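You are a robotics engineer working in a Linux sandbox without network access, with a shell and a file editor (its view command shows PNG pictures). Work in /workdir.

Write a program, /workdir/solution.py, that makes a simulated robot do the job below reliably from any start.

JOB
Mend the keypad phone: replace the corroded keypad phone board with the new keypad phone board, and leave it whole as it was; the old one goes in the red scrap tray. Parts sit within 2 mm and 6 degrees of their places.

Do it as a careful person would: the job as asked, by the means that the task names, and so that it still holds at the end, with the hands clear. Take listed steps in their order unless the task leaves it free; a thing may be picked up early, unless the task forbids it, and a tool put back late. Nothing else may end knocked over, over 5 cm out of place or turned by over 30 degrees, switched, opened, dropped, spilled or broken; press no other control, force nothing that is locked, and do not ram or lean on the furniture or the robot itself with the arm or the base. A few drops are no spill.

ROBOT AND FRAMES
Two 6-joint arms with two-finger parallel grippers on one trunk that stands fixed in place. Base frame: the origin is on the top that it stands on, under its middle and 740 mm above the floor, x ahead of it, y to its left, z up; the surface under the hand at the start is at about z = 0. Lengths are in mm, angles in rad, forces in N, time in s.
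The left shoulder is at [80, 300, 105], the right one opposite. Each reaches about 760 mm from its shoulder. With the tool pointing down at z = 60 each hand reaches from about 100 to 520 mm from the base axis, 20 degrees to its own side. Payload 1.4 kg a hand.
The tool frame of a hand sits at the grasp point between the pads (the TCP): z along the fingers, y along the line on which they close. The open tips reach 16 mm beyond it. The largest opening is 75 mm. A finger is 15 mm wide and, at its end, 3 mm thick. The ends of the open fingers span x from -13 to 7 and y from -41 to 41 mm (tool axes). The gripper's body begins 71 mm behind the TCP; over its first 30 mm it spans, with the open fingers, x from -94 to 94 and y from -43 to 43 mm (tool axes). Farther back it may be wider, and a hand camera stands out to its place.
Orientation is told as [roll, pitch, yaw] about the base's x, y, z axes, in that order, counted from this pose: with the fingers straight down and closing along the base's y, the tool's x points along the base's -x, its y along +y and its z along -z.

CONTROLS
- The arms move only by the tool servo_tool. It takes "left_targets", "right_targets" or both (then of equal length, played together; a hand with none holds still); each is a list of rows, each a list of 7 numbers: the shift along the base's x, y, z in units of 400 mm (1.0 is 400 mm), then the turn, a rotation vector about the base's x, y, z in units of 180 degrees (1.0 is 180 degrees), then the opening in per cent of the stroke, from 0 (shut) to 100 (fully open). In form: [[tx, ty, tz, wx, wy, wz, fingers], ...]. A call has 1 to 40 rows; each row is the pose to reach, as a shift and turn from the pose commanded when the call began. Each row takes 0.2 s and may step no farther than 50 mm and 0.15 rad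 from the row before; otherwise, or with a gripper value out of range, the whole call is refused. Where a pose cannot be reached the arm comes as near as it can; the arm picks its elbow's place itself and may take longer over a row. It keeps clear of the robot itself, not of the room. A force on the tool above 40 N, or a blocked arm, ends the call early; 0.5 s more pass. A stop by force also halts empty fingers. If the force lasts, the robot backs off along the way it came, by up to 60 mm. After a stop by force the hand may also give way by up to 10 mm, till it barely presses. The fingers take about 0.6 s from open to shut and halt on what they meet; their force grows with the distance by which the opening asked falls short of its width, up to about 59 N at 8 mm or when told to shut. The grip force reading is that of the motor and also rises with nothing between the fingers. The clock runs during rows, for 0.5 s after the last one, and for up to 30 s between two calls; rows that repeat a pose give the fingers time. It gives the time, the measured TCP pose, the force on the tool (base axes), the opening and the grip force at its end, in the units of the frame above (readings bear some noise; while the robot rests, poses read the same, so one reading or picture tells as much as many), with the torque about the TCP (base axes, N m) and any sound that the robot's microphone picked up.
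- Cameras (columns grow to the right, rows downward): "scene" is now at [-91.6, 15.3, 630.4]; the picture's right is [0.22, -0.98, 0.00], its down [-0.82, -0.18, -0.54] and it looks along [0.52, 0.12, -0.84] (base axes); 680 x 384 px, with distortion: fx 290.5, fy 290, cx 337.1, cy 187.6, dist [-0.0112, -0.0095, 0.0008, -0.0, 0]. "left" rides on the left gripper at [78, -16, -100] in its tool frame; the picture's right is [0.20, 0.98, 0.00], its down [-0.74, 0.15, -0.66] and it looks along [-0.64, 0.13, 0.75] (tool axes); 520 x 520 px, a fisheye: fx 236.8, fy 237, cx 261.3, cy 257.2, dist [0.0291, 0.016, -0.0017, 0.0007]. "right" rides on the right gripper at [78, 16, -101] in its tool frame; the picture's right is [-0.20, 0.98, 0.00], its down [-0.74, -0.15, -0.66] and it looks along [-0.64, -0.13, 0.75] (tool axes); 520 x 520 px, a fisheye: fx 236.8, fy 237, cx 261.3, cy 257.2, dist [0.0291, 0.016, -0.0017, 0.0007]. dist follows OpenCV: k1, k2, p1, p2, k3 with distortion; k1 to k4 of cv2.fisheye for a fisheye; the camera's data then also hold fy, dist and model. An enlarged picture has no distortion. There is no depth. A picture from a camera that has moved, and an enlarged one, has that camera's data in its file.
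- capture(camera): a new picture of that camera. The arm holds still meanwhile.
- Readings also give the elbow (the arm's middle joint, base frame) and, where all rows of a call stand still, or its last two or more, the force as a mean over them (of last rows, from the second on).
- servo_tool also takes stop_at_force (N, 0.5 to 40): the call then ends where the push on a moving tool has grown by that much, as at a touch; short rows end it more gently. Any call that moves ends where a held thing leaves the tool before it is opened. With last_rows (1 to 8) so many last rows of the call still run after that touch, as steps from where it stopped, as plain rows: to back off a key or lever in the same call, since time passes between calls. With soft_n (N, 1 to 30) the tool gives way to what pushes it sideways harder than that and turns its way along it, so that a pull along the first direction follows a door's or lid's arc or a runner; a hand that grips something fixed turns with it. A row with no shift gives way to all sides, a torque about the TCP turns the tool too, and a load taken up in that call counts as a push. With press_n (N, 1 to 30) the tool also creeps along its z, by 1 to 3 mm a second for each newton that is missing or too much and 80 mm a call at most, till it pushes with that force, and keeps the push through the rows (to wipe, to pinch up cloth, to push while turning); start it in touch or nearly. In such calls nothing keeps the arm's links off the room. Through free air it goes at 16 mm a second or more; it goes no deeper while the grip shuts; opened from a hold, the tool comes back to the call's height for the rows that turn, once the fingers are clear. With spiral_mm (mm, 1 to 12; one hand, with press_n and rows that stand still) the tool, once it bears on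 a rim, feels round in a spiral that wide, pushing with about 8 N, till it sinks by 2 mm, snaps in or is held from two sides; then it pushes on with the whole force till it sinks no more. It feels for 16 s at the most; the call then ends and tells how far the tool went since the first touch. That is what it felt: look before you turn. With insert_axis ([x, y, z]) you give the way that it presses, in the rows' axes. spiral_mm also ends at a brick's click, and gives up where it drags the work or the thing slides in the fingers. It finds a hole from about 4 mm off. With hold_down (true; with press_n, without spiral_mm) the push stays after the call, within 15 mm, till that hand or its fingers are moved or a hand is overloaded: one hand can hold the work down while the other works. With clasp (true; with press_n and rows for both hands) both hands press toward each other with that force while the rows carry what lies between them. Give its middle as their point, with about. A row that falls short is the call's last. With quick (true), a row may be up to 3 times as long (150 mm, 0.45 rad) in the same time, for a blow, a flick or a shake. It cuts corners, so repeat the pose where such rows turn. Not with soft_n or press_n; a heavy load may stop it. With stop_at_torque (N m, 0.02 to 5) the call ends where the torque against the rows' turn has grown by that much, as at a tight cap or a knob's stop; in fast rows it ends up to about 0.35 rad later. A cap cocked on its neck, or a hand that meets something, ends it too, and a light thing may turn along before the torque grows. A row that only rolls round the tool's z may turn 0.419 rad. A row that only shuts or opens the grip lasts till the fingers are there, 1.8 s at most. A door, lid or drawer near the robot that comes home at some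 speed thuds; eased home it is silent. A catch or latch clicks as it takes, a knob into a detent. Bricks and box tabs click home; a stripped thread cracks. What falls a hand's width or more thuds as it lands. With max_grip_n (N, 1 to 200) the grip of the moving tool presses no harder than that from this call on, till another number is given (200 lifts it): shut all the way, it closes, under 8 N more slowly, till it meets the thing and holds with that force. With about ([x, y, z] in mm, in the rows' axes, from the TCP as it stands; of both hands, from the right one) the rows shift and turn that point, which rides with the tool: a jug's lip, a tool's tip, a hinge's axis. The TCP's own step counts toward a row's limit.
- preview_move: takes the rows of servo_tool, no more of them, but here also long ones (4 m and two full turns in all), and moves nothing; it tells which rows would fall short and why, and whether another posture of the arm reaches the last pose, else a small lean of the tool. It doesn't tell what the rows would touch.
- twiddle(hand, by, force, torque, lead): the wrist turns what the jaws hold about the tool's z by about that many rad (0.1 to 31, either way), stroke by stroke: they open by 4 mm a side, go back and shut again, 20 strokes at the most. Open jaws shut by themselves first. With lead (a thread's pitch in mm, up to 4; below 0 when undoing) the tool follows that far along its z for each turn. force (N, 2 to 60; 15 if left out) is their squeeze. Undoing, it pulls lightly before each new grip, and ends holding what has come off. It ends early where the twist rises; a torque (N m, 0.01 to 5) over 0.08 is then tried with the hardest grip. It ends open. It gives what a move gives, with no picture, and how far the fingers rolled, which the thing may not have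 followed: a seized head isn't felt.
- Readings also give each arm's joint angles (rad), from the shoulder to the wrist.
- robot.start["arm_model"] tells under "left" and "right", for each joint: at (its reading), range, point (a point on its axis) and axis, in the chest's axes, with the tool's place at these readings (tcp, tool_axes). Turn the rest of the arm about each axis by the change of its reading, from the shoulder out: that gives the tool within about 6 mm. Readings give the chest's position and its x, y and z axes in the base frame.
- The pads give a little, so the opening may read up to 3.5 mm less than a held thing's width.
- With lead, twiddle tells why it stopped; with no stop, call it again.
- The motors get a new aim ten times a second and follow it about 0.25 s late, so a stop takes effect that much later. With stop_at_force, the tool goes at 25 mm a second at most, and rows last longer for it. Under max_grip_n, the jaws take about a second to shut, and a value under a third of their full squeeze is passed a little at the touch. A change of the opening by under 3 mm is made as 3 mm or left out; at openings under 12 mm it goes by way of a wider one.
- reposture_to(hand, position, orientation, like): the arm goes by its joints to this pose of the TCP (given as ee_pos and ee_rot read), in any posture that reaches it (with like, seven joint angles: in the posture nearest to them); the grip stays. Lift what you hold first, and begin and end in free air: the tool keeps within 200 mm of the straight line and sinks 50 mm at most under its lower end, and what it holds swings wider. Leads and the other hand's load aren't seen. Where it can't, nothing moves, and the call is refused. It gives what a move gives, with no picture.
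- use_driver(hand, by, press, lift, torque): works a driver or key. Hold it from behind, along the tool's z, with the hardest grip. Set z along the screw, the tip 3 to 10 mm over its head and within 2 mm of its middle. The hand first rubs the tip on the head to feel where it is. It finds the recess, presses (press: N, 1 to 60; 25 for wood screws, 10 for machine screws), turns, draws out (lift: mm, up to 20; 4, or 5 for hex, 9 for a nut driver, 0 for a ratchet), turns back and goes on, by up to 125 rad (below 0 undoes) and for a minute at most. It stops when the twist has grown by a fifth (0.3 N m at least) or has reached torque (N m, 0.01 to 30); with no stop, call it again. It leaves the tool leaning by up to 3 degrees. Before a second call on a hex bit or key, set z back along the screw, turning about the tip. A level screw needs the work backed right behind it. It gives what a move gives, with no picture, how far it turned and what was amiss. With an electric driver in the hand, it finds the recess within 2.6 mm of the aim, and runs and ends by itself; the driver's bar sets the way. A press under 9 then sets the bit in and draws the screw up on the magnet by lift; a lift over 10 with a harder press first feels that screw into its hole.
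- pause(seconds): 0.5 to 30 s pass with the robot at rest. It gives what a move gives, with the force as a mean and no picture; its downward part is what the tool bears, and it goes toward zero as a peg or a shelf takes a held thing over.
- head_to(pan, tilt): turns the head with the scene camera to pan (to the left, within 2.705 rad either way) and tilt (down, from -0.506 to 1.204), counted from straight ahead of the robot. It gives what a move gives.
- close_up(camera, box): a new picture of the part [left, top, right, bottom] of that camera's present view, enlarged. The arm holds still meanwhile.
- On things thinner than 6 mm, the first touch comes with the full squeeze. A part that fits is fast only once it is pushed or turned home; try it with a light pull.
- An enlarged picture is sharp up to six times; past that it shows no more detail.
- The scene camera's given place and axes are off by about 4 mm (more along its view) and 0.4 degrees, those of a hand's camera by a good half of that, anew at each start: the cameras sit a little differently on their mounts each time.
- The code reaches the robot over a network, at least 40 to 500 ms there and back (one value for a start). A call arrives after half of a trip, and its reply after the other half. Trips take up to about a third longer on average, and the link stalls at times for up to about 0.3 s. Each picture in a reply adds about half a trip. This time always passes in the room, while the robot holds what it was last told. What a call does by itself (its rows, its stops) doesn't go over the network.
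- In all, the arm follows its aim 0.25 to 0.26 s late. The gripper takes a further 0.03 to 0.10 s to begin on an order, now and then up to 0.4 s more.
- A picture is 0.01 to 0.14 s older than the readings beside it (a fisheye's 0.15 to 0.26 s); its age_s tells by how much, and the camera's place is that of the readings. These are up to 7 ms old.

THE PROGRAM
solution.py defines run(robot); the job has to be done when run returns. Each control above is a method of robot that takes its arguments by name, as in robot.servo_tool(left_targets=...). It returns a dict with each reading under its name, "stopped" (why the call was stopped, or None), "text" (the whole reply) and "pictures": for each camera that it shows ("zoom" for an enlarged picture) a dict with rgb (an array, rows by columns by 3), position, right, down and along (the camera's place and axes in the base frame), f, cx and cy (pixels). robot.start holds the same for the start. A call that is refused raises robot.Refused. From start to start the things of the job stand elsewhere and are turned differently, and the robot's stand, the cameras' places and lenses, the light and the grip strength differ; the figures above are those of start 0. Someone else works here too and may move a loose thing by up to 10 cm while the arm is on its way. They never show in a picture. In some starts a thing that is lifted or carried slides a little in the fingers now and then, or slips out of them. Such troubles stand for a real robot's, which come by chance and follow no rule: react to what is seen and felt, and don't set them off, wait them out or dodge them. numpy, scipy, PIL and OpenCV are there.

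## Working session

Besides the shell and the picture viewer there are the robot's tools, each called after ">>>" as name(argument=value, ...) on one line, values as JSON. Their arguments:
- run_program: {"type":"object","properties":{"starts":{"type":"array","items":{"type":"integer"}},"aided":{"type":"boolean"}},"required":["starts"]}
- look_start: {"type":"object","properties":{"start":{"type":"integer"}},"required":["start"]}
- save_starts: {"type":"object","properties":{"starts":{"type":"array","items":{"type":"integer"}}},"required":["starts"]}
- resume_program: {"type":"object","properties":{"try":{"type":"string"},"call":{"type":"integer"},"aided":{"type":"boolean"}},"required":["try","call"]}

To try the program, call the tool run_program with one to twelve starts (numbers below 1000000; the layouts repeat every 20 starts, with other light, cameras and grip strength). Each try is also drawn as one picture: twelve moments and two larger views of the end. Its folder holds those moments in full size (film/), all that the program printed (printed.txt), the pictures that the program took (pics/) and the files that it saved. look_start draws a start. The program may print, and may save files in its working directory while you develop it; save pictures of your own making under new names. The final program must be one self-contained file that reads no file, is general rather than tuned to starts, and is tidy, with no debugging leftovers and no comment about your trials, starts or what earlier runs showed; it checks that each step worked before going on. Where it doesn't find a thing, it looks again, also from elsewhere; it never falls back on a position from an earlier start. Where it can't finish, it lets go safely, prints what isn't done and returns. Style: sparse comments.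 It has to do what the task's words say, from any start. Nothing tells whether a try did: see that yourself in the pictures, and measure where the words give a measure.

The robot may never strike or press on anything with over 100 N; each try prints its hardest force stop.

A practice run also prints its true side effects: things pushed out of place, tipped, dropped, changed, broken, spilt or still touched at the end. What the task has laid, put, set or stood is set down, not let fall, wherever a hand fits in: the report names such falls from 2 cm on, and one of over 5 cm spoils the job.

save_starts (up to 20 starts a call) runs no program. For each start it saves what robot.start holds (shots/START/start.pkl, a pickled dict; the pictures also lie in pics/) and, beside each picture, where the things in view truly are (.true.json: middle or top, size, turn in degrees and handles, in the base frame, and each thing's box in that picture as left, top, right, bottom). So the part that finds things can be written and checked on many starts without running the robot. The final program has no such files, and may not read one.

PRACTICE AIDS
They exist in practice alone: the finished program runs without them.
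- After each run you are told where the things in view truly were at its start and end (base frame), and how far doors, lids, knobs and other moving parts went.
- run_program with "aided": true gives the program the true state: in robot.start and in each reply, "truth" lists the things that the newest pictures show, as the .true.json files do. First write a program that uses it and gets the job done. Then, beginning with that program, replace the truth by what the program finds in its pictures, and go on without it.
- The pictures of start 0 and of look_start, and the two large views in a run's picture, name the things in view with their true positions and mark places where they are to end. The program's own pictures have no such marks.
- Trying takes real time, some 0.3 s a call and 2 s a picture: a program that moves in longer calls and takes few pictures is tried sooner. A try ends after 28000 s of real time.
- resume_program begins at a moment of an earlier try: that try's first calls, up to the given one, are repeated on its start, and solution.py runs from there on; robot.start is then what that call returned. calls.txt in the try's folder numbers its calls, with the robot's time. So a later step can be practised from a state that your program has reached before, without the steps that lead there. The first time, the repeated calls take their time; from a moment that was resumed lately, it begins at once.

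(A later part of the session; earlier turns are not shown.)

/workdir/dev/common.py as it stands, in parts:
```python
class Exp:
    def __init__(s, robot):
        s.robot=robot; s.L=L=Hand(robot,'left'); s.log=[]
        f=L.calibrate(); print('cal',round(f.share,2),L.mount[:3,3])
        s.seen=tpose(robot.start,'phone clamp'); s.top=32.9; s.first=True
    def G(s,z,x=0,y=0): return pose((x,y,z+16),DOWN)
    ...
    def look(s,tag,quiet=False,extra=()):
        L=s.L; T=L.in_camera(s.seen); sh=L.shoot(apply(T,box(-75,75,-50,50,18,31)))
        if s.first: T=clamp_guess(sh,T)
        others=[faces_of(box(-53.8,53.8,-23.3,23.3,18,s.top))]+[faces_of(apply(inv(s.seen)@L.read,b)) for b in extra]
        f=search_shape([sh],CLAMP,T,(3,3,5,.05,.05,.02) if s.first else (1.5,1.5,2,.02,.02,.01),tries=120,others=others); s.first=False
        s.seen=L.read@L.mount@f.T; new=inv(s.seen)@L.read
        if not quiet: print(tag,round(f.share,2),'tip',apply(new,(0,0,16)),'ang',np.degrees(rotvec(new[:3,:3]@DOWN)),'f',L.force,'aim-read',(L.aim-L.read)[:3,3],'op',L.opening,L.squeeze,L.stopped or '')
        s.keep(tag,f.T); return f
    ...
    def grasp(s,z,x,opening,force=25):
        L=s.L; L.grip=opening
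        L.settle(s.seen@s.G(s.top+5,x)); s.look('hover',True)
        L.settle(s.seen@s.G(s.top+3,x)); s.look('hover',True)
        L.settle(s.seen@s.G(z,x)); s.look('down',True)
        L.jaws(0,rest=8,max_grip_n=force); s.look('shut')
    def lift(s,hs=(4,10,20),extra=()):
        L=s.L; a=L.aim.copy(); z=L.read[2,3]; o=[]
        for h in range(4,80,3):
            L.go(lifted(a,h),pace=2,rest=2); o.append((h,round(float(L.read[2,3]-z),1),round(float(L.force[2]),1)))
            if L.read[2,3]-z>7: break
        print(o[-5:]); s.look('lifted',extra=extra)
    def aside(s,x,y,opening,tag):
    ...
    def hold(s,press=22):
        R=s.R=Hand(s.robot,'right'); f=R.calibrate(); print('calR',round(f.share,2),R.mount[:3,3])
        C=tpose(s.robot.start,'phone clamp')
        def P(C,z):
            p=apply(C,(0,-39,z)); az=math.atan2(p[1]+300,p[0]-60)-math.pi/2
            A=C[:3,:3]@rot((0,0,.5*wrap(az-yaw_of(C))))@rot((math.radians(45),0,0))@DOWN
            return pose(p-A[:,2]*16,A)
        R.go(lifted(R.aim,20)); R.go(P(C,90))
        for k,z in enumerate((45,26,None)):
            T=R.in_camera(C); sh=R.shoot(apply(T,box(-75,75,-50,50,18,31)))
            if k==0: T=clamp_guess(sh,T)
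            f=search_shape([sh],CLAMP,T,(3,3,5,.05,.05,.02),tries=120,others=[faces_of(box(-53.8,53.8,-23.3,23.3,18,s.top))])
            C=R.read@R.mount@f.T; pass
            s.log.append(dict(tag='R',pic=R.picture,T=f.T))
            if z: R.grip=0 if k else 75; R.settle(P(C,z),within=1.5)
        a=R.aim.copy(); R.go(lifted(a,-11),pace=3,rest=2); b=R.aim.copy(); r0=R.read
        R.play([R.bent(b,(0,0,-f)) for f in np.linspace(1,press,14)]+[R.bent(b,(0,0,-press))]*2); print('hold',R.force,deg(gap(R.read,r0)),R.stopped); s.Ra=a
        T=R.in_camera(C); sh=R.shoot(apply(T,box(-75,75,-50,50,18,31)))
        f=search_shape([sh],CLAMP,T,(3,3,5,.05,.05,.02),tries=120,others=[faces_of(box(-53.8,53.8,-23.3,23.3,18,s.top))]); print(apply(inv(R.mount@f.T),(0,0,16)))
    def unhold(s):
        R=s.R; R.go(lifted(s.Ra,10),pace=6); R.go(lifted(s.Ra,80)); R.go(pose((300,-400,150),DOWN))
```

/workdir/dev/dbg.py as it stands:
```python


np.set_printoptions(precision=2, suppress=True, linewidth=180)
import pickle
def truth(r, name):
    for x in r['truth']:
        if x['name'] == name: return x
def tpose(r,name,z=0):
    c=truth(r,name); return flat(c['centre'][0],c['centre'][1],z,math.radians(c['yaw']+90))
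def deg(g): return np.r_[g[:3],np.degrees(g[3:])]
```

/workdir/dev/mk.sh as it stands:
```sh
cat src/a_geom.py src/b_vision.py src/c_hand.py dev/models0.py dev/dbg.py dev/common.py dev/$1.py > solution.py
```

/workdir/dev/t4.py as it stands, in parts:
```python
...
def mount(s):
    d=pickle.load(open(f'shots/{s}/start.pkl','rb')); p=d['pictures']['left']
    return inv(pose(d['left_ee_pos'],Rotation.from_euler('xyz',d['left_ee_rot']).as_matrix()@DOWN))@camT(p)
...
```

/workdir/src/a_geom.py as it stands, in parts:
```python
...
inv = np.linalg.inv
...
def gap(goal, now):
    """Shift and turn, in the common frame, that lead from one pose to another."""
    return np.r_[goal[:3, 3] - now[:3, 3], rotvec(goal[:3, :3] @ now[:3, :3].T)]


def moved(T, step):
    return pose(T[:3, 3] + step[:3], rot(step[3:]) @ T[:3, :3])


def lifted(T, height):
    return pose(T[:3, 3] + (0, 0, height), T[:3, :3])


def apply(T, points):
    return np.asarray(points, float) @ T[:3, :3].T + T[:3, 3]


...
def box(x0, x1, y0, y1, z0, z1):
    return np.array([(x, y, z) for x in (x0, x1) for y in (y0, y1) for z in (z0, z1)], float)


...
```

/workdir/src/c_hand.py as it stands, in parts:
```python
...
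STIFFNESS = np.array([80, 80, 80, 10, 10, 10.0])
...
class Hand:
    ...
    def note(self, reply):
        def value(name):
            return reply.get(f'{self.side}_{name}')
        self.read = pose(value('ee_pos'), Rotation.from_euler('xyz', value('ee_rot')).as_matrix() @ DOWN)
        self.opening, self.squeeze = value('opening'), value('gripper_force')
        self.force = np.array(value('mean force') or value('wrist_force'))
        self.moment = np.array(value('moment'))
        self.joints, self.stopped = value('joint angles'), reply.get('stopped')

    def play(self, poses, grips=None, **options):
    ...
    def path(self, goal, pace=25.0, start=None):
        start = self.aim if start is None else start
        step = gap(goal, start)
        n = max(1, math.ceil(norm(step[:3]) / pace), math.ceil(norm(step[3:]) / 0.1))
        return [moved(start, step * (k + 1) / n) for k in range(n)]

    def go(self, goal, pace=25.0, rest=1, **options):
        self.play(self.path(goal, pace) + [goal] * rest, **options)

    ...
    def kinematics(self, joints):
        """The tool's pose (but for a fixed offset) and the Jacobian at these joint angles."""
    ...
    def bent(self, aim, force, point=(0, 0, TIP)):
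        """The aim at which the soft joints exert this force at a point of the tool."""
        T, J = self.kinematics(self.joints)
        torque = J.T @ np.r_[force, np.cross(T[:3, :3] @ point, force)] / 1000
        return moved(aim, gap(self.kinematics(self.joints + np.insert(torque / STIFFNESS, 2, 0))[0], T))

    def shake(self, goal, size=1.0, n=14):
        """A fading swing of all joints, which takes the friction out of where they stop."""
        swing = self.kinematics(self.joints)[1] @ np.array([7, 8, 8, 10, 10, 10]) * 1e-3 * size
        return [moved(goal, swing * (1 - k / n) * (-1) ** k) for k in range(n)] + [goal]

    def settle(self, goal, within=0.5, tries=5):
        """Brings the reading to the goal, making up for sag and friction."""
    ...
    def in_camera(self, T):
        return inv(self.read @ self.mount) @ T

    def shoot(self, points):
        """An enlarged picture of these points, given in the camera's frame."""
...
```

View /workdir/pics/m.png

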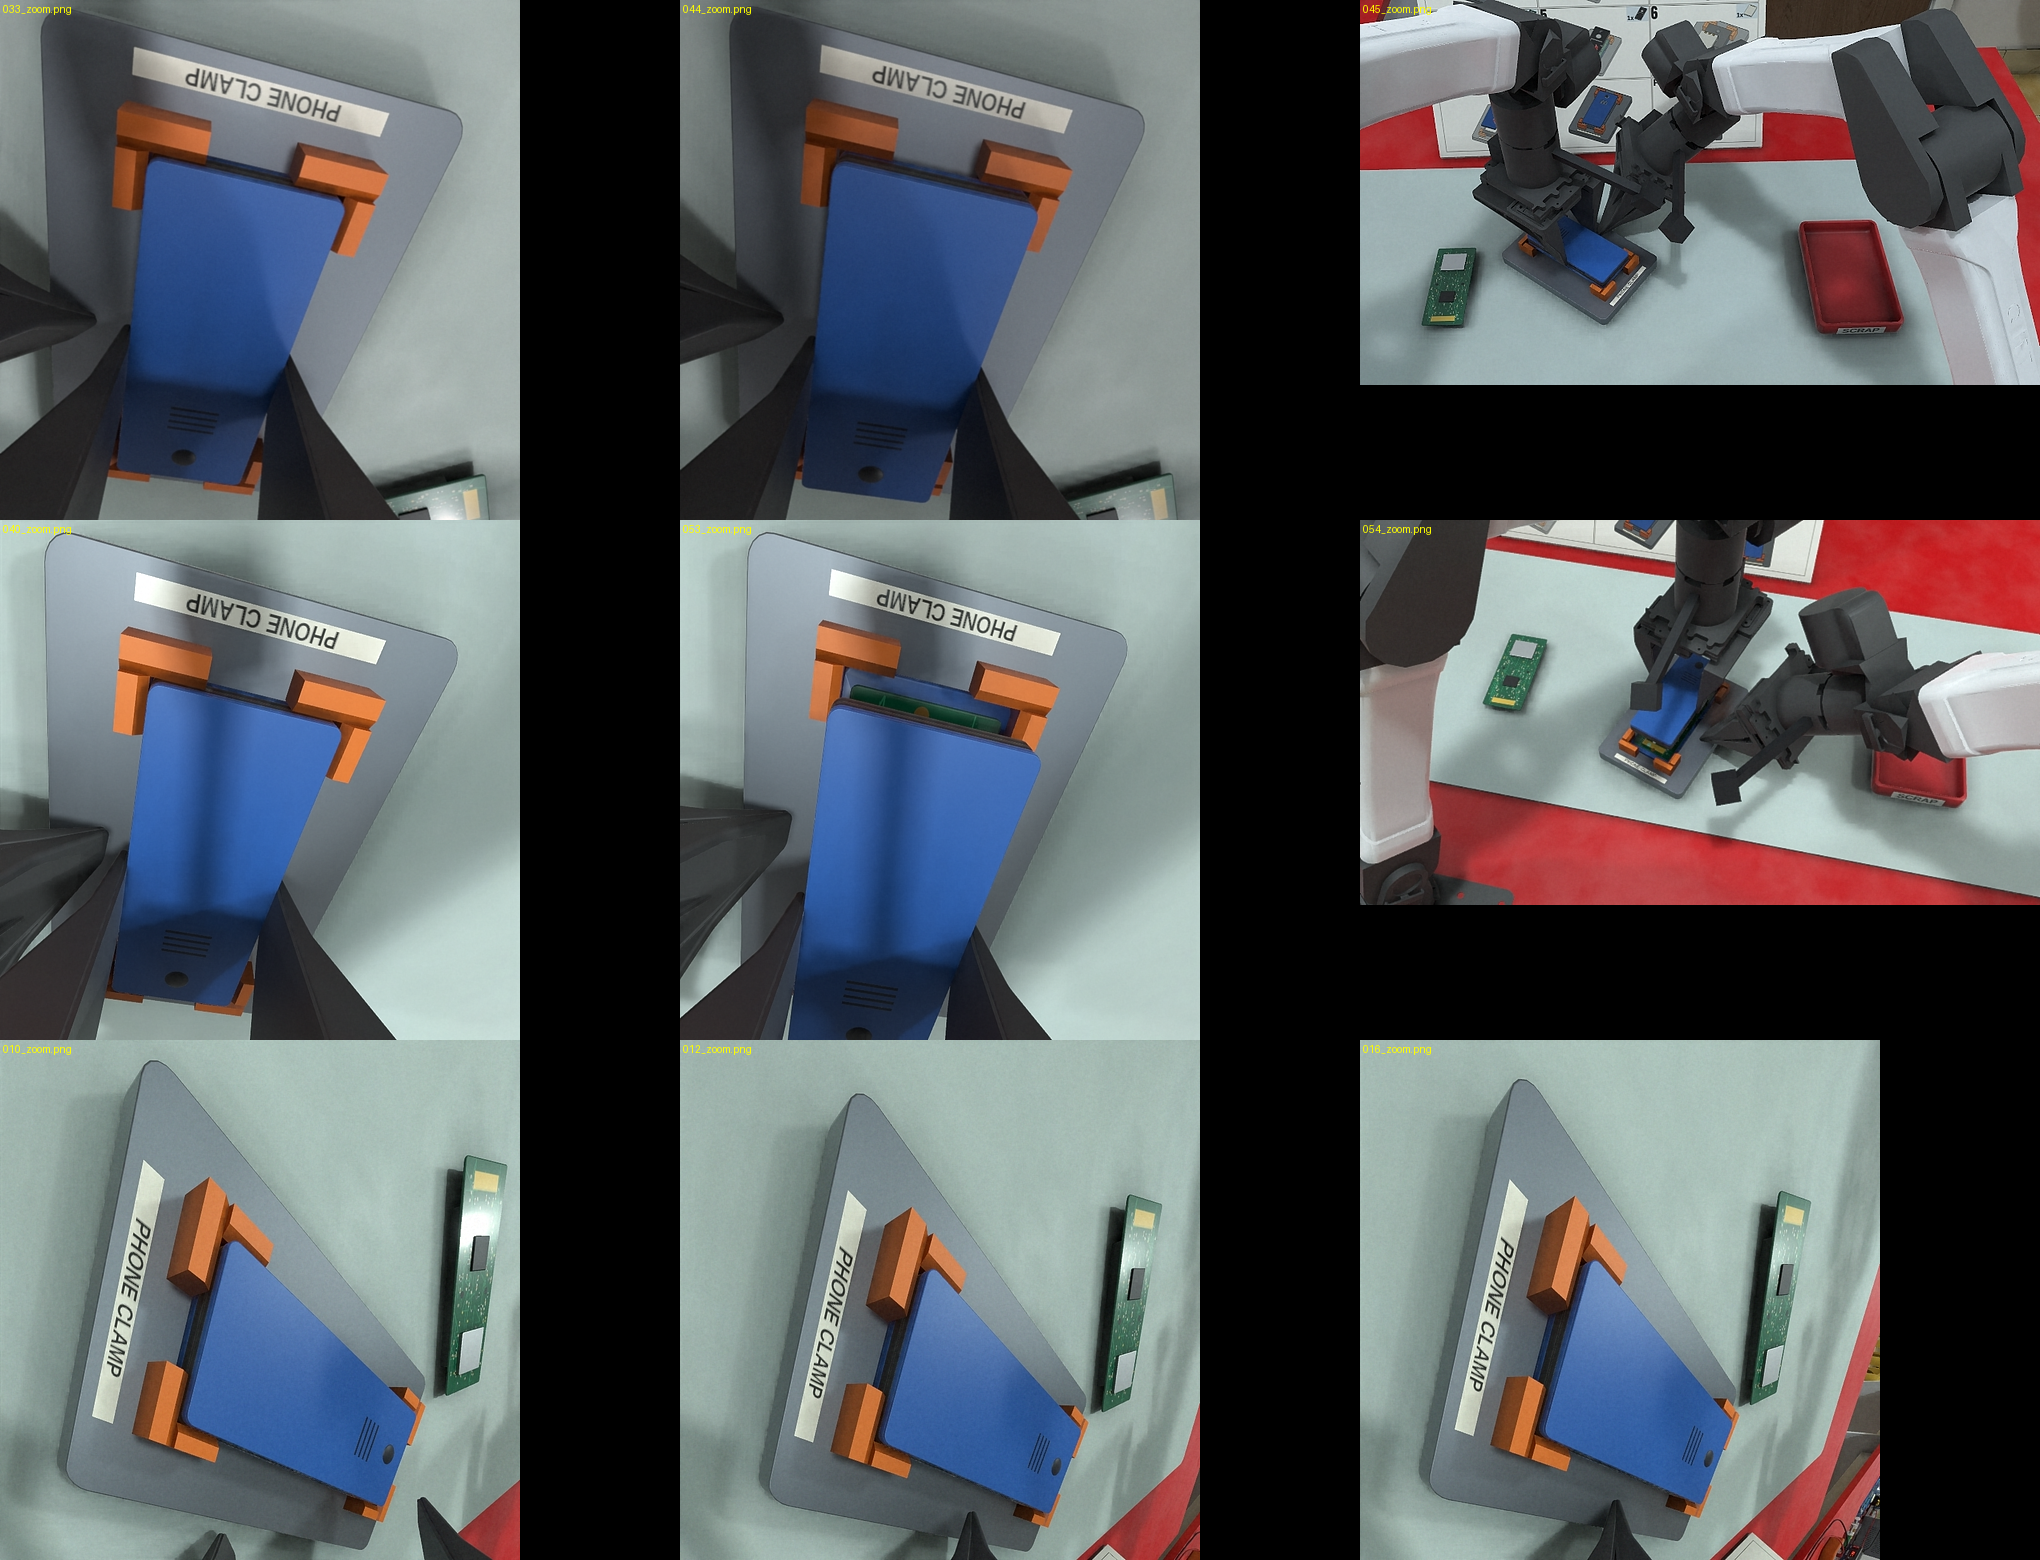

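```bash
cd /workdir && python3 - <<'E'
s=open('dev/common.py').read()
s=s.replace("R.play([R.bent(b,(0,0,-f)) for f in np.linspace(1,press,14)]+[R.bent(b,(0,0,-press))]*2); print('hold',R.force,deg(gap(R.read,r0)),R.stopped); s.Ra=a",
"R.play([R.bent(b,(0,0,-f)) for f in np.linspace(1,press,10)]); print('hold',R.force,deg(gap(R.aim,R.read)).round(),(R.stopped or '')[:20]); s.Ra=a")
a=s.index("        T=R.in_camera(C); sh=R.shoot(apply(T,box(-75,75,-50,50,18,31)))\n        f=search"); b=s.index("    def unhold")
s=s[:a]+s[b:]
s=s.replace("; print('calR',round(f.share,2),R.mount[:3,3])","").replace("; print('cal',round(f.share,2),L.mount[:3,3])","").replace("s.look('shut')","s.look('shut',True)").replace("s.look('lifted',extra=extra)","s.look('lifted',True,extra=extra)").replace("o[-5:]","o[-3:]")
s=s.replace("math.radians(45)","math.radians(50)")
open('dev/common.py','w').write(s)
E
cat > dev/e8.py <<'E'
def run(robot):
    E=Exp(robot); L=E.L
    E.hold(14)
    L.go(E.seen@E.G(70)); E.look('first',True)
    E.grasp(24,0,54,45)
    E.lift(extra=[box(-54,54,-24,24,5,18)])
    L.go(lifted(L.aim,15),pace=5,rest=2); print(L.force,(L.aim-L.read)[:3,3])
    r=robot.capture(camera='scene')
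    print([(x['name'][:8],x['centre'][2]) for x in r['truth'] if 'centre' in x and x['name'][:4] in ('blue','blac','corr','phon','keyp')])
E
sh dev/mk.sh e8
```

```text
(no output)
```

>>> run_program(starts=[15,35,1,2,4,6,7,8], aided=true)

```text
start 15: the program ran to its end; ended at 71 s after 38 calls; force stops 0; side effects: keypad base is still touched; keypad frame is still touched; keypad back is still touched; picture: runs/015_start15/film.png
truly, at the start (base frame, mm): phone clamp middle [363.0, 74.0, 18.0], turned -37.0 degrees; new keypad phone board middle [334.0, 214.0, 15.0], turned -91.0 degrees; blue front shell middle [363.0, 74.0, 22.0], turned -37.0 degrees; black middle frame middle [363.0, 74.0, 26.0], turned -37.0 degrees; blue battery cover middle [363.0, 74.0, 31.0], turned -37.0 degrees; red scrap tray inside top [326.0, -226.0, 8.0], turned -91.0 degrees; red scrap tray middle [326.0, -226.0, 14.0], turned -91.0 degrees; water damage lesson board middle [351.0, 44.0, 7.0], turned -91.0 degrees; leaflet middle [635.0, 50.0, 133.0], turned -90.0 degrees
truly, at the end (base frame, mm): phone clamp middle [363.0, 73.0, 17.0], turned -37.0 degrees; new keypad phone board middle [334.0, 214.0, 15.0], turned -91.0 degrees; blue front shell middle [363.0, 74.0, 62.0], turned -38.0 degrees; black middle frame middle [363.0, 74.0, 66.0], turned -38.0 degrees; blue battery cover middle [363.0, 74.0, 71.0], turned -38.0 degrees; red scrap tray inside top [326.0, -226.0, 8.0], turned -91.0 degrees; water damage lesson board middle [351.0, 44.0, 7.0], turned -91.0 degrees; leaflet middle [635.0, 50.0, 133.0], turned -90.0 degrees; red scrap tray middle [326.0, -226.0, 14.0], turned -91.0 degrees
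hold [ 3.1  0.9 13.5] [-17. -34. -70. -13.   4.  -2.] 
[(25, 2.0, -11.6), (28, 2.0, -12.8), (31, 18.0, -2.5)]
[-1.2   0.57 -1.54] [-0.14 -1.51  5.9 ]
[('phone cl', 17.0), ('blue fro', 62.0), ('black mi', 66.0), ('blue bat', 71.0)]

start 35: the program ran to its end; ended at 93 s after 41 calls; force stops 0; side effects: keypad base is still touched; keypad frame is still touched; keypad back is still touched; picture: runs/015_start35/film.png
truly, at the start (base frame, mm): phone clamp middle [363.0, 74.0, 18.0], turned -37.0 degrees; new keypad phone board middle [334.0, 214.0, 15.0], turned -91.0 degrees; blue front shell middle [363.0, 74.0, 22.0], turned -37.0 degrees; black middle frame middle [363.0, 74.0, 26.0], turned -37.0 degrees; blue battery cover middle [363.0, 74.0, 31.0], turned -37.0 degrees; red scrap tray inside top [326.0, -226.0, 8.0], turned -91.0 degrees; red scrap tray middle [326.0, -226.0, 14.0], turned -91.0 degrees; water damage lesson board middle [351.0, 44.0, 7.0], turned -91.0 degrees; leaflet middle [635.0, 50.0, 133.0], turned -90.0 degrees
truly, at the end (base frame, mm): phone clamp middle [363.0, 74.0, 17.0], turned -37.0 degrees; new keypad phone board middle [334.0, 214.0, 15.0], turned -91.0 degrees; blue front shell middle [363.0, 74.0, 22.0], turned -37.0 degrees; black middle frame middle [363.0, 74.0, 64.0], turned -37.0 degrees; blue battery cover middle [363.0, 74.0, 69.0], turned -37.0 degrees; corroded keypad phone board middle [363.0, 74.0, 24.0], turned -37.0 degrees; red scrap tray inside top [326.0, -226.0, 8.0], turned -91.0 degrees; water damage lesson board middle [351.0, 44.0, 7.0], turned -91.0 degrees; leaflet middle [635.0, 50.0, 133.0], turned -90.0 degrees; red scrap tray middle [326.0, -226.0,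 14.0], turned -91.0 degrees
hold [ 2.   2.  14.4] [-17. -33. -71. -14.   5.  -2.] 
[(22, 1.3, -11.6), (25, 1.5, -13.7), (28, 22.9, -1.4)]
[-0.03 -0.17 -1.21] [-0.07 -0.9   5.46]
[('phone cl', 17.0), ('blue fro', 22.0), ('black mi', 64.0), ('blue bat', 69.0), ('corroded', 24.0)]

start 1: the program ran to its end; ended at 83 s after 42 calls; force stops 0; side effects: keypad base is still touched; keypad frame is still touched; keypad back is still touched; picture: runs/015_start1/film.png
truly, at the start (base frame, mm): phone clamp middle [315.0, 36.0, 18.0], turned -67.0 degrees; new keypad phone board middle [345.0, 270.0, 15.0], turned -90.0 degrees; blue front shell middle [315.0, 36.0, 22.0], turned -67.0 degrees; black middle frame middle [315.0, 36.0, 26.0], turned -67.0 degrees; blue battery cover middle [315.0, 36.0, 31.0], turned -67.0 degrees; red scrap tray inside top [345.0, -170.0, 8.0], turned -90.0 degrees; red scrap tray middle [345.0, -170.0, 14.0], turned -90.0 degrees; water damage lesson board middle [365.0, 100.0, 7.0], turned -90.0 degrees; leaflet middle [636.0, 91.0, 133.0], turned -90.0 degrees
truly, at the end (base frame, mm): phone clamp middle [316.0, 36.0, 17.0], turned -67.0 degrees; new keypad phone board middle [345.0, 270.0, 15.0], turned -90.0 degrees; blue front shell middle [316.0, 36.0, 55.0], turned -67.0 degrees; black middle frame middle [316.0, 36.0, 59.0], turned -67.0 degrees; blue battery cover middle [316.0, 36.0, 64.0], turned -67.0 degrees; red scrap tray inside top [345.0, -170.0, 8.0], turned -90.0 degrees; water damage lesson board middle [365.0, 100.0, 6.0], turned -90.0 degrees; red scrap tray middle [345.0, -170.0, 14.0], turned -90.0 degrees; leaflet middle [636.0, 91.0, 133.0], turned -90.0 degrees
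hold [ 0.1 -1.3 16.4] [-29. -36. -61. -13.   7.  -2.] 
[(19, 1.4, -9.8), (22, 1.7, -11.4), (25, 19.9, -1.3)]
[-0.88  0.25 -1.69] [-0.5  -0.2   6.57]
[('phone cl', 17.0), ('blue fro', 55.0), ('black mi', 59.0), ('blue bat', 64.0)]

start 2: the program ran to its end; ended at 89 s after 41 calls; force stops 0; side effects: keypad base is still touched; keypad frame is still touched; keypad back is still touched; picture: runs/015_start2/film.png
truly, at the start (base frame, mm): phone clamp middle [387.0, 91.0, 18.0], turned -115.0 degrees; new keypad phone board middle [328.0, 335.0, 15.0], turned -89.0 degrees; blue front shell middle [387.0, 91.0, 22.0], turned -115.0 degrees; black middle frame middle [387.0, 91.0, 26.0], turned -115.0 degrees; blue battery cover middle [387.0, 91.0, 31.0], turned -115.0 degrees; red scrap tray inside top [337.0, -105.0, 8.0], turned -89.0 degrees; water damage lesson board middle [351.0, 166.0, 7.0], turned -89.0 degrees; red scrap tray middle [337.0, -105.0, 14.0], turned -89.0 degrees; leaflet middle [635.0, 150.0, 133.0], turned -90.0 degrees
truly, at the end (base frame, mm): phone clamp middle [388.0, 91.0, 17.0], turned -115.0 degrees; new keypad phone board middle [328.0, 335.0, 15.0], turned -89.0 degrees; blue front shell middle [388.0, 91.0, 22.0], turned -115.0 degrees; black middle frame middle [387.0, 91.0, 69.0], turned -115.0 degrees; blue battery cover middle [387.0, 91.0, 75.0], turned -115.0 degrees; corroded keypad phone board middle [388.0, 91.0, 24.0], turned -115.0 degrees; red scrap tray inside top [337.0, -105.0, 8.0], turned -89.0 degrees; water damage lesson board middle [351.0, 165.0, 6.0], turned -89.0 degrees; red scrap tray middle [337.0, -105.0, 14.0], turned -89.0 degrees; leaflet middle [635.0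, 150.0, 133.0], turned -90.0 degrees
hold [-0.3  0.4 13.2] [-48. -56. -92. -18.  13.  -1.] 
[(25, 1.8, -11.4), (28, 2.0, -13.2), (31, 29.4, -2.8)]
[-0.69  0.46 -1.43] [ 0.09 -0.8   2.11]
[('phone cl', 17.0), ('blue fro', 22.0), ('black mi', 69.0), ('blue bat', 75.0), ('corroded', 24.0)]

start 4: the program ran to its end; ended at 66 s after 36 calls; force stops 0; side effects: keypad base is still touched; keypad frame is still touched; keypad back is still touched; picture: runs/015_start4/film.png
truly, at the start (base frame, mm): phone clamp middle [331.0, 88.0, 18.0], turned -55.0 degrees; new keypad phone board middle [340.0, 300.0, 15.0], turned -90.0 degrees; blue front shell middle [331.0, 88.0, 22.0], turned -55.0 degrees; black middle frame middle [331.0, 88.0, 26.0], turned -55.0 degrees; blue battery cover middle [331.0, 88.0, 31.0], turned -55.0 degrees; red scrap tray inside top [343.0, -140.0, 8.0], turned -90.0 degrees; water damage lesson board middle [361.0, 130.0, 7.0], turned -90.0 degrees; red scrap tray middle [343.0, -140.0, 14.0], turned -90.0 degrees; leaflet middle [642.0, 174.0, 133.0], turned -90.0 degrees
truly, at the end (base frame, mm): phone clamp middle [331.0, 88.0, 17.0], turned -55.0 degrees; new keypad phone board middle [340.0, 300.0, 15.0], turned -90.0 degrees; blue front shell middle [332.0, 88.0, 53.0], turned -55.0 degrees; black middle frame middle [332.0, 88.0, 57.0], turned -55.0 degrees; blue battery cover middle [332.0, 88.0, 63.0], turned -55.0 degrees; red scrap tray inside top [343.0, -140.0, 8.0], turned -90.0 degrees; water damage lesson board middle [362.0, 130.0, 6.0], turned -90.0 degrees; red scrap tray middle [343.0, -140.0, 14.0], turned -90.0 degrees; leaflet middle [642.0, 174.0, 133.0], turned -90.0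 degrees
hold [-2.4 -1.4 14.9] [-22. -37. -68. -14.   5.  -2.] 
[(16, 1.1, -9.1), (19, 1.4, -11.9), (22, 17.1, -1.6)]
[ 0.   -0.14 -1.98] [ 0.33 -0.48  5.82]
[('phone cl', 17.0), ('blue fro', 53.0), ('black mi', 57.0), ('blue bat', 63.0)]

start 6: the program ran to its end; ended at 79 s after 43 calls; force stops 0; side effects: keypad base is still touched; keypad frame is still touched; keypad back is still touched; picture: runs/015_start6/film.png
truly, at the start (base frame, mm): phone clamp middle [393.0, 69.0, 18.0], turned -109.0 degrees; new keypad phone board middle [339.0, 322.0, 15.0], turned -91.0 degrees; blue front shell middle [393.0, 69.0, 22.0], turned -109.0 degrees; black middle frame middle [393.0, 69.0, 26.0], turned -109.0 degrees; blue battery cover middle [393.0, 69.0, 31.0], turned -109.0 degrees; red scrap tray inside top [330.0, -118.0, 8.0], turned -91.0 degrees; water damage lesson board middle [355.0, 152.0, 7.0], turned -91.0 degrees; red scrap tray middle [330.0, -118.0, 14.0], turned -91.0 degrees; leaflet middle [638.0, 77.0, 133.0], turned -91.0 degrees
truly, at the end (base frame, mm): phone clamp middle [394.0, 70.0, 17.0], turned -109.0 degrees; new keypad phone board middle [339.0, 322.0, 15.0], turned -91.0 degrees; blue front shell middle [394.0, 70.0, 22.0], turned -109.0 degrees; black middle frame middle [395.0, 69.0, 74.0], turned -109.0 degrees; blue battery cover middle [394.0, 69.0, 80.0], turned -109.0 degrees; corroded keypad phone board middle [394.0, 70.0, 24.0], turned -109.0 degrees; red scrap tray inside top [330.0, -118.0, 8.0], turned -91.0 degrees; water damage lesson board middle [355.0, 152.0, 7.0], turned -91.0 degrees; red scrap tray middle [330.0, -118.0, 14.0], turned -91.0 degrees; leaflet middle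 [638.0, 77.0, 133.0], turned -91.0 degrees
hold [ 1.  -0.7 15. ] [-52. -52. -84. -16.  14.  -1.] 
[(31, 2.2, -14.2), (34, 2.4, -14.1), (37, 23.8, -5.6)]
[-1.77  1.36 -1.55] [-0.23  0.46  3.38]
[('phone cl', 17.0), ('blue fro', 22.0), ('black mi', 74.0), ('blue bat', 80.0), ('corroded', 24.0)]

start 7: the program ran to its end; ended at 86 s after 41 calls; force stops 0; side effects: keypad frame is still touched; keypad back is still touched; picture: runs/015_start7/film.png
truly, at the start (base frame, mm): phone clamp middle [367.0, 154.0, 18.0], turned -132.0 degrees; new keypad phone board middle [329.0, 299.0, 15.0], turned -89.0 degrees; blue front shell middle [367.0, 154.0, 22.0], turned -132.0 degrees; black middle frame middle [367.0, 154.0, 26.0], turned -132.0 degrees; blue battery cover middle [367.0, 154.0, 31.0], turned -132.0 degrees; red scrap tray inside top [337.0, -141.0, 8.0], turned -89.0 degrees; red scrap tray middle [337.0, -141.0, 14.0], turned -89.0 degrees; water damage lesson board middle [352.0, 130.0, 7.0], turned -89.0 degrees; leaflet middle [635.0, 150.0, 133.0], turned -90.0 degrees
truly, at the end (base frame, mm): phone clamp middle [370.0, 152.0, 18.0], turned -132.0 degrees; new keypad phone board middle [329.0, 299.0, 15.0], turned -89.0 degrees; keypad phone battery middle [353.0, 166.0, 80.0], turned -132.0 degrees; blue front shell middle [366.0, 154.0, 72.0], turned -132.0 degrees; black middle frame middle [366.0, 154.0, 77.0], turned -132.0 degrees; blue battery cover middle [366.0, 154.0, 82.0], turned -132.0 degrees; red scrap tray inside top [337.0, -141.0, 8.0], turned -89.0 degrees; water damage lesson board middle [352.0, 130.0, 7.0], turned -89.0 degrees; red scrap tray middle [337.0, -141.0, 14.0], turned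 -89.0 degrees; leaflet middle [635.0, 150.0, 133.0], turned -90.0 degrees
hold [-0.9 -1.   0.9] [0. 0. 0. 0. 0. 0.] stopped in row 10 (r
[(34, 3.2, -15.3), (37, 4.6, -16.3), (40, 38.8, -0.8)]
[-0.41 -0.04 -2.06] [ 0.68 -0.08  4.78]
[('phone cl', 18.0), ('blue fro', 72.0), ('black mi', 77.0), ('blue bat', 82.0)]

start 8: the program ran to its end; ended at 70 s after 36 calls; force stops 0; side effects: keypad base is still touched; keypad frame is still touched; keypad back is still touched; picture: runs/015_start8/film.png
truly, at the start (base frame, mm): phone clamp middle [323.0, 82.0, 18.0], turned -108.0 degrees; new keypad phone board middle [339.0, 322.0, 15.0], turned -91.0 degrees; blue front shell middle [323.0, 82.0, 22.0], turned -108.0 degrees; black middle frame middle [323.0, 82.0, 26.0], turned -108.0 degrees; blue battery cover middle [323.0, 82.0, 31.0], turned -108.0 degrees; red scrap tray inside top [335.0, -118.0, 8.0], turned -91.0 degrees; water damage lesson board middle [357.0, 151.0, 7.0], turned -91.0 degrees; red scrap tray middle [335.0, -118.0, 14.0], turned -91.0 degrees; leaflet middle [635.0, 150.0, 133.0], turned -90.0 degrees
truly, at the end (base frame, mm): phone clamp middle [323.0, 82.0, 17.0], turned -108.0 degrees; new keypad phone board middle [339.0, 322.0, 15.0], turned -91.0 degrees; blue front shell middle [323.0, 82.0, 22.0], turned -108.0 degrees; black middle frame middle [323.0, 82.0, 58.0], turned -108.0 degrees; blue battery cover middle [323.0, 82.0, 64.0], turned -108.0 degrees; corroded keypad phone board middle [323.0, 82.0, 24.0], turned -108.0 degrees; red scrap tray inside top [335.0, -118.0, 8.0], turned -91.0 degrees; water damage lesson board middle [357.0, 151.0, 6.0], turned -91.0 degrees; red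 scrap tray middle [335.0, -118.0, 14.0], turned -91.0 degrees; leaflet middle [635.0, 150.0, 133.0], turned -90.0 degrees
hold [-0.1  0.3 14.2] [-44. -56. -80. -18.  12.  -1.] 
[(16, 1.2, -9.3), (19, 1.3, -12.1), (22, 17.8, -1.1)]
[-0.84  0.79 -1.44] [ 0.46 -0.46  4.39]
[('phone cl', 17.0), ('blue fro', 22.0), ('black mi', 58.0), ('blue bat', 64.0), ('corroded', 24.0)]
```

```bash
cd /workdir && cat >> dev/common.py <<'E'
    def what(s):
        r=s.robot.close_up(camera='left',box=[150,60,370,280]); t={x['name'][:8]:x['centre'][2] for x in r['truth'] if 'centre' in x}
        return ' '.join(f"{k[-3:]}{t.get(k,0):.0f}" for k in ('phone cl','blue fro','black mi','blue bat'))
    def reseat(s,a,press=30):
        L=s.L; L.go(lifted(a,8),pace=4); L.play([moved(lifted(a,8-k),np.r_[.8*(-1)**k,.8*(-1)**(k//2),0,0,0,0]) for k in range(14)])
        L.play([L.bent(a,(0,0,-f)) for f in np.linspace(5,press,8)]); f=L.force[2]; L.go(a,pace=10)
        return round(float(f),1), s.what()
    def pull(s,a,step,torque=(0,0,0),upto=60):
        L=s.L; z=L.read[2,3]; last=0
        T,J=L.kinematics(L.joints); tq=s.seen[:3,:3]@np.array(torque,float)
        b=moved(a,gap(L.kinematics(L.joints+np.insert(J[3:].T@tq/STIFFNESS,2,0))[0],T))
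        L.go(b,pace=5); h=0
        while h<upto:
            h+=step if h>=12 else 6
            L.go(lifted(b,h),pace=50,rest=1)
            if L.read[2,3]-z>7: break
            last=L.force[2]
        return h,round(float(last),1),L.moment.round(2).tolist(),s.what()
E
cat > dev/e8.py <<'E'
def run(robot):
    E=Exp(robot); L=E.L
    E.hold(11)
    L.go(E.seen@E.G(70)); E.look('first',True)
    E.grasp(24,0,54,55); a=L.aim.copy()
    print('slow',E.pull(a,.5),E.reseat(a))
    print('again',E.pull(a,3),E.reseat(a))
    print('roll',E.pull(a,2,(-.6,0,0)),E.reseat(a))
    print('pitch',E.pull(a,2,(0,.4,0)),E.reseat(a))
    print('yaw',E.pull(a,2,(0,0,.5)),E.reseat(a))
    L.go(lifted(a,10)); L.play([lifted(a,60)],quick=True); print('fast',E.what(),E.reseat(a))
E
sh dev/mk.sh e8
```

```text
(no output)
```

>>> run_program(starts=[15,1,4,8], aided=true)

```text
start 15: the program ran to its end; ended at 219 s after 146 calls; force stops 0; side effects: keypad base is still touched; keypad frame is still touched; keypad back is still touched; picture: runs/016_start15/film.png
truly, at the start (base frame, mm): phone clamp middle [363.0, 74.0, 18.0], turned -37.0 degrees; new keypad phone board middle [334.0, 214.0, 15.0], turned -91.0 degrees; blue front shell middle [363.0, 74.0, 22.0], turned -37.0 degrees; black middle frame middle [363.0, 74.0, 26.0], turned -37.0 degrees; blue battery cover middle [363.0, 74.0, 31.0], turned -37.0 degrees; red scrap tray inside top [326.0, -226.0, 8.0], turned -91.0 degrees; red scrap tray middle [326.0, -226.0, 14.0], turned -91.0 degrees; water damage lesson board middle [351.0, 44.0, 7.0], turned -91.0 degrees; leaflet middle [635.0, 50.0, 133.0], turned -90.0 degrees
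truly, at the end (base frame, mm): phone clamp middle [363.0, 74.0, 17.0], turned -38.0 degrees; new keypad phone board middle [334.0, 214.0, 15.0], turned -91.0 degrees; blue front shell middle [363.0, 74.0, 22.0], turned -37.0 degrees; black middle frame middle [363.0, 74.0, 26.0], turned -38.0 degrees; blue battery cover middle [363.0, 74.0, 31.0], turned -37.0 degrees; red scrap tray inside top [326.0, -225.0, 8.0], turned -91.0 degrees; water damage lesson board middle [351.0, 44.0, 7.0], turned -91.0 degrees; leaflet middle [635.0, 50.0, 133.0], turned -90.0 degrees; red scrap tray middle [326.0, -225.0, 14.0], turned -91.0 degrees
hold [ 0.4  0.9 10.5] [-12. -26. -56. -10.   3.  -2.] 
slow (31.5, -12.4, [0.01, -0.03, 0.03], ' cl17 fro40  mi45 bat50') (27.5, ' cl17 fro22  mi26 bat31')
again (30, -14.9, [0.02, -0.05, 0.01], ' cl17 fro22  mi52 bat57') (26.0, ' cl17 fro22  mi26 bat31')
roll (34, -16.5, [0.04, -0.01, -0.01], ' cl17 fro56  mi60 bat65') (30.4, ' cl17 fro34  mi38 bat43')
pitch (22, -1.1, [0.02, -0.05, -0.04], ' cl17 fro41  mi45 bat50') (27.5, ' cl17 fro22  mi26 bat31')
yaw (24, -12.5, [-0.01, -0.05, -0.04], ' cl17 fro22  mi41 bat46') (27.5, ' cl17 fro22  mi26 bat31')
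fast  cl17 fro22  mi84 bat90 (24.3, ' cl17 fro22  mi26 bat31')

start 1: the program ran to its end; ended at 182 s after 136 calls; force stops 0; side effects: keypad base is still touched; keypad frame is still touched; keypad back is still touched; picture: runs/016_start1/film.png
truly, at the start (base frame, mm): phone clamp middle [315.0, 36.0, 18.0], turned -67.0 degrees; new keypad phone board middle [345.0, 270.0, 15.0], turned -90.0 degrees; blue front shell middle [315.0, 36.0, 22.0], turned -67.0 degrees; black middle frame middle [315.0, 36.0, 26.0], turned -67.0 degrees; blue battery cover middle [315.0, 36.0, 31.0], turned -67.0 degrees; red scrap tray inside top [345.0, -170.0, 8.0], turned -90.0 degrees; red scrap tray middle [345.0, -170.0, 14.0], turned -90.0 degrees; water damage lesson board middle [365.0, 100.0, 7.0], turned -90.0 degrees; leaflet middle [636.0, 91.0, 133.0], turned -90.0 degrees
truly, at the end (base frame, mm): phone clamp middle [316.0, 36.0, 17.0], turned -68.0 degrees; new keypad phone board middle [345.0, 270.0, 15.0], turned -90.0 degrees; blue front shell middle [316.0, 36.0, 27.0], turned -68.0 degrees; black middle frame middle [316.0, 36.0, 31.0], turned -68.0 degrees; blue battery cover middle [316.0, 37.0, 37.0], turned -68.0 degrees; red scrap tray inside top [345.0, -170.0, 8.0], turned -90.0 degrees; water damage lesson board middle [365.0, 100.0, 7.0], turned -90.0 degrees; red scrap tray middle [345.0, -170.0, 14.0], turned -90.0 degrees; leaflet middle [636.0, 91.0, 133.0], turned -90.0 degrees
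hold [-1.4 -1.1 12.4] [-22. -27. -49. -10.   6.  -2.] 
slow (29.5, -13.5, [-0.03, -0.06, 0.02], ' cl17 fro39  mi43 bat49') (25.2, ' cl17 fro22  mi26 bat31')
again (30, -13.5, [0.04, -0.03, 0.03], ' cl17 fro22  mi51 bat56') (24.7, ' cl17 fro22  mi26 bat31')
roll (36, -16.4, [0.06, -0.02, -0.04], ' cl17 fro55  mi59 bat64') (31.7, ' cl17 fro34  mi38 bat43')
pitch (20, -0.9, [0.0, -0.07, -0.01], ' cl17 fro41  mi45 bat50') (28.4, ' cl17 fro28  mi32 bat38')
yaw (14, -1.5, [-0.03, 0.03, 0.01], ' cl17 fro35  mi39 bat45') (27.9, ' cl17 fro27  mi32 bat37')
fast  cl17 fro79  mi83 bat88 (27.5, ' cl17 fro27  mi31 bat37')

start 4: the program ran to its end; ended at 180 s after 131 calls; force stops 0; side effects: keypad base is still touched; keypad frame is still touched; keypad back is still touched; picture: runs/016_start4/film.png
truly, at the start (base frame, mm): phone clamp middle [331.0, 88.0, 18.0], turned -55.0 degrees; new keypad phone board middle [340.0, 300.0, 15.0], turned -90.0 degrees; blue front shell middle [331.0, 88.0, 22.0], turned -55.0 degrees; black middle frame middle [331.0, 88.0, 26.0], turned -55.0 degrees; blue battery cover middle [331.0, 88.0, 31.0], turned -55.0 degrees; red scrap tray inside top [343.0, -140.0, 8.0], turned -90.0 degrees; water damage lesson board middle [361.0, 130.0, 7.0], turned -90.0 degrees; red scrap tray middle [343.0, -140.0, 14.0], turned -90.0 degrees; leaflet middle [642.0, 174.0, 133.0], turned -90.0 degrees
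truly, at the end (base frame, mm): phone clamp middle [332.0, 88.0, 17.0], turned -54.0 degrees; new keypad phone board middle [340.0, 300.0, 15.0], turned -90.0 degrees; blue front shell middle [332.0, 88.0, 22.0], turned -54.0 degrees; black middle frame middle [332.0, 88.0, 26.0], turned -55.0 degrees; blue battery cover middle [331.0, 88.0, 31.0], turned -55.0 degrees; red scrap tray inside top [343.0, -140.0, 8.0], turned -90.0 degrees; water damage lesson board middle [362.0, 130.0, 7.0], turned -90.0 degrees; red scrap tray middle [343.0, -140.0, 14.0], turned -90.0 degrees; leaflet middle [642.0, 174.0, 133.0], turned -90.0 degrees
hold [-0.6 -0.1 11.4] [-16. -29. -55. -11.   4.  -2.] 
slow (25.5, -12.8, [-0.01, -0.03, 0.07], ' cl17 fro38  mi42 bat48') (24.8, ' cl17 fro22  mi26 bat31')
again (24, -13.8, [-0.01, -0.04, 0.04], ' cl17 fro22  mi39 bat45') (26.3, ' cl17 fro22  mi26 bat31')
roll (28, -15.7, [0.06, 0.02, -0.02], ' cl17 fro45  mi49 bat54') (29.4, ' cl17 fro34  mi38 bat43')
pitch (22, -0.5, [0.02, -0.08, 0.01], ' cl17 fro42  mi47 bat52') (26.1, ' cl17 fro22  mi26 bat31')
yaw (34, -15.2, [0.02, -0.08, 0.0], ' cl17 fro48  mi52 bat58') (24.0, ' cl17 fro22  mi26 bat31')
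fast  cl17 fro22  mi85 bat90 (26.2, ' cl17 fro22  mi26 bat31')

start 8: the program ran to its end; ended at 205 s after 131 calls; force stops 0; side effects: keypad base is still touched; keypad frame is still touched; keypad back is still touched; picture: runs/016_start8/film.png
truly, at the start (base frame, mm): phone clamp middle [323.0, 82.0, 18.0], turned -108.0 degrees; new keypad phone board middle [339.0, 322.0, 15.0], turned -91.0 degrees; blue front shell middle [323.0, 82.0, 22.0], turned -108.0 degrees; black middle frame middle [323.0, 82.0, 26.0], turned -108.0 degrees; blue battery cover middle [323.0, 82.0, 31.0], turned -108.0 degrees; red scrap tray inside top [335.0, -118.0, 8.0], turned -91.0 degrees; water damage lesson board middle [357.0, 151.0, 7.0], turned -91.0 degrees; red scrap tray middle [335.0, -118.0, 14.0], turned -91.0 degrees; leaflet middle [635.0, 150.0, 133.0], turned -90.0 degrees
truly, at the end (base frame, mm): phone clamp middle [323.0, 82.0, 17.0], turned -108.0 degrees; new keypad phone board middle [339.0, 322.0, 15.0], turned -91.0 degrees; blue front shell middle [323.0, 82.0, 22.0], turned -109.0 degrees; black middle frame middle [323.0, 82.0, 26.0], turned -109.0 degrees; blue battery cover middle [323.0, 82.0, 31.0], turned -108.0 degrees; red scrap tray inside top [335.0, -118.0, 8.0], turned -91.0 degrees; water damage lesson board middle [357.0, 151.0, 7.0], turned -91.0 degrees; red scrap tray middle [335.0, -118.0, 14.0], turned -91.0 degrees; leaflet middle [635.0, 150.0, 133.0], turned -90.0 degrees
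hold [-1.  -1.  12.7] [-33. -42. -65. -14.   9.  -1.] 
slow (22.5, -11.3, [-0.06, -0.08, 0.07], ' cl17 fro22  mi37 bat43') (27.4, ' cl17 fro22  mi26 bat31')
again (27, -14.1, [-0.03, -0.04, -0.01], ' cl17 fro39  mi43 bat49') (27.7, ' cl17 fro22  mi26 bat31')
roll (34, -15.1, [0.03, -0.04, -0.01], ' cl17 fro51  mi55 bat61') (31.3, ' cl17 fro34  mi38 bat43')
pitch (22, -0.6, [-0.05, -0.03, 0.03], ' cl17 fro41  mi45 bat51') (27.4, ' cl17 fro22  mi26 bat31')
yaw (26, -13.4, [0.03, -0.05, -0.04], ' cl17 fro22  mi38 bat44') (26.8, ' cl17 fro22  mi26 bat31')
fast  cl17 fro22  mi84 bat90 (27.2, ' cl17 fro22  mi26 bat31')
```

```bash
cd /workdir && python3 - <<'E'
s=open('src/c_hand.py').read()
s=s.replace("        self.moment = np.array(value('moment'))\n","        self.moment, self.reply = np.array(value('moment')), reply\n")
open('src/c_hand.py','w').write(s)
s=open('dev/common.py').read()
a=s.index("    def reseat("); b=s.index("    def pull(")
s=s[:a]+'''    def snd(s):
        r=s.L.reply; return [ (k,r[k]) for k in r if 'sound' in k or 'heard' in k or 'micro' in k]
    def reseat(s,rel,press=28):
        L=s.L; ex=[box(-54,54,-24,24,5,22)]
        L.settle(s.seen@lifted(rel,17),within=1.5); s.look('re',True,ex); L.settle(s.seen@lifted(rel,15),within=.8); s.look('re',True,ex)
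        L.settle(s.seen@lifted(rel,14),within=.6); a=lifted(L.aim,-14)
        L.play([moved(lifted(a,14-k),np.r_[.6*(-1)**k,.6*(-1)**(k//2),0,0,0,0]) for k in range(18)]); x=s.snd()
        L.play([L.bent(a,(0,0,-f)) for f in np.linspace(5,press,8)]); f=L.force[2]; x+=s.snd(); L.play(L.path(a,10)+L.shake(a,.7,8))
        return x, s.what()
'''+s[b:]
open('dev/common.py','w').write(s)
E
cat > dev/e8.py <<'E'
def run(robot):
    E=Exp(robot); L=E.L
    E.hold(11)
    L.go(E.seen@E.G(70)); E.look('first',True)
    E.grasp(24,0,54,55); rel=inv(E.seen)@L.read; o=[]
    for pace in (45,45,45,15,15,15):
        L.go(lifted(L.aim,8)); L.go(lifted(L.aim,45),pace=pace+.01); x=E.snd(); w=E.what(); r=E.reseat(rel); o.append((pace,'F' if 'fro22' in w else 'S',r[1][-11:]))
    print(o,x,r)
E
sh dev/mk.sh e8
```

```text
(no output)
```

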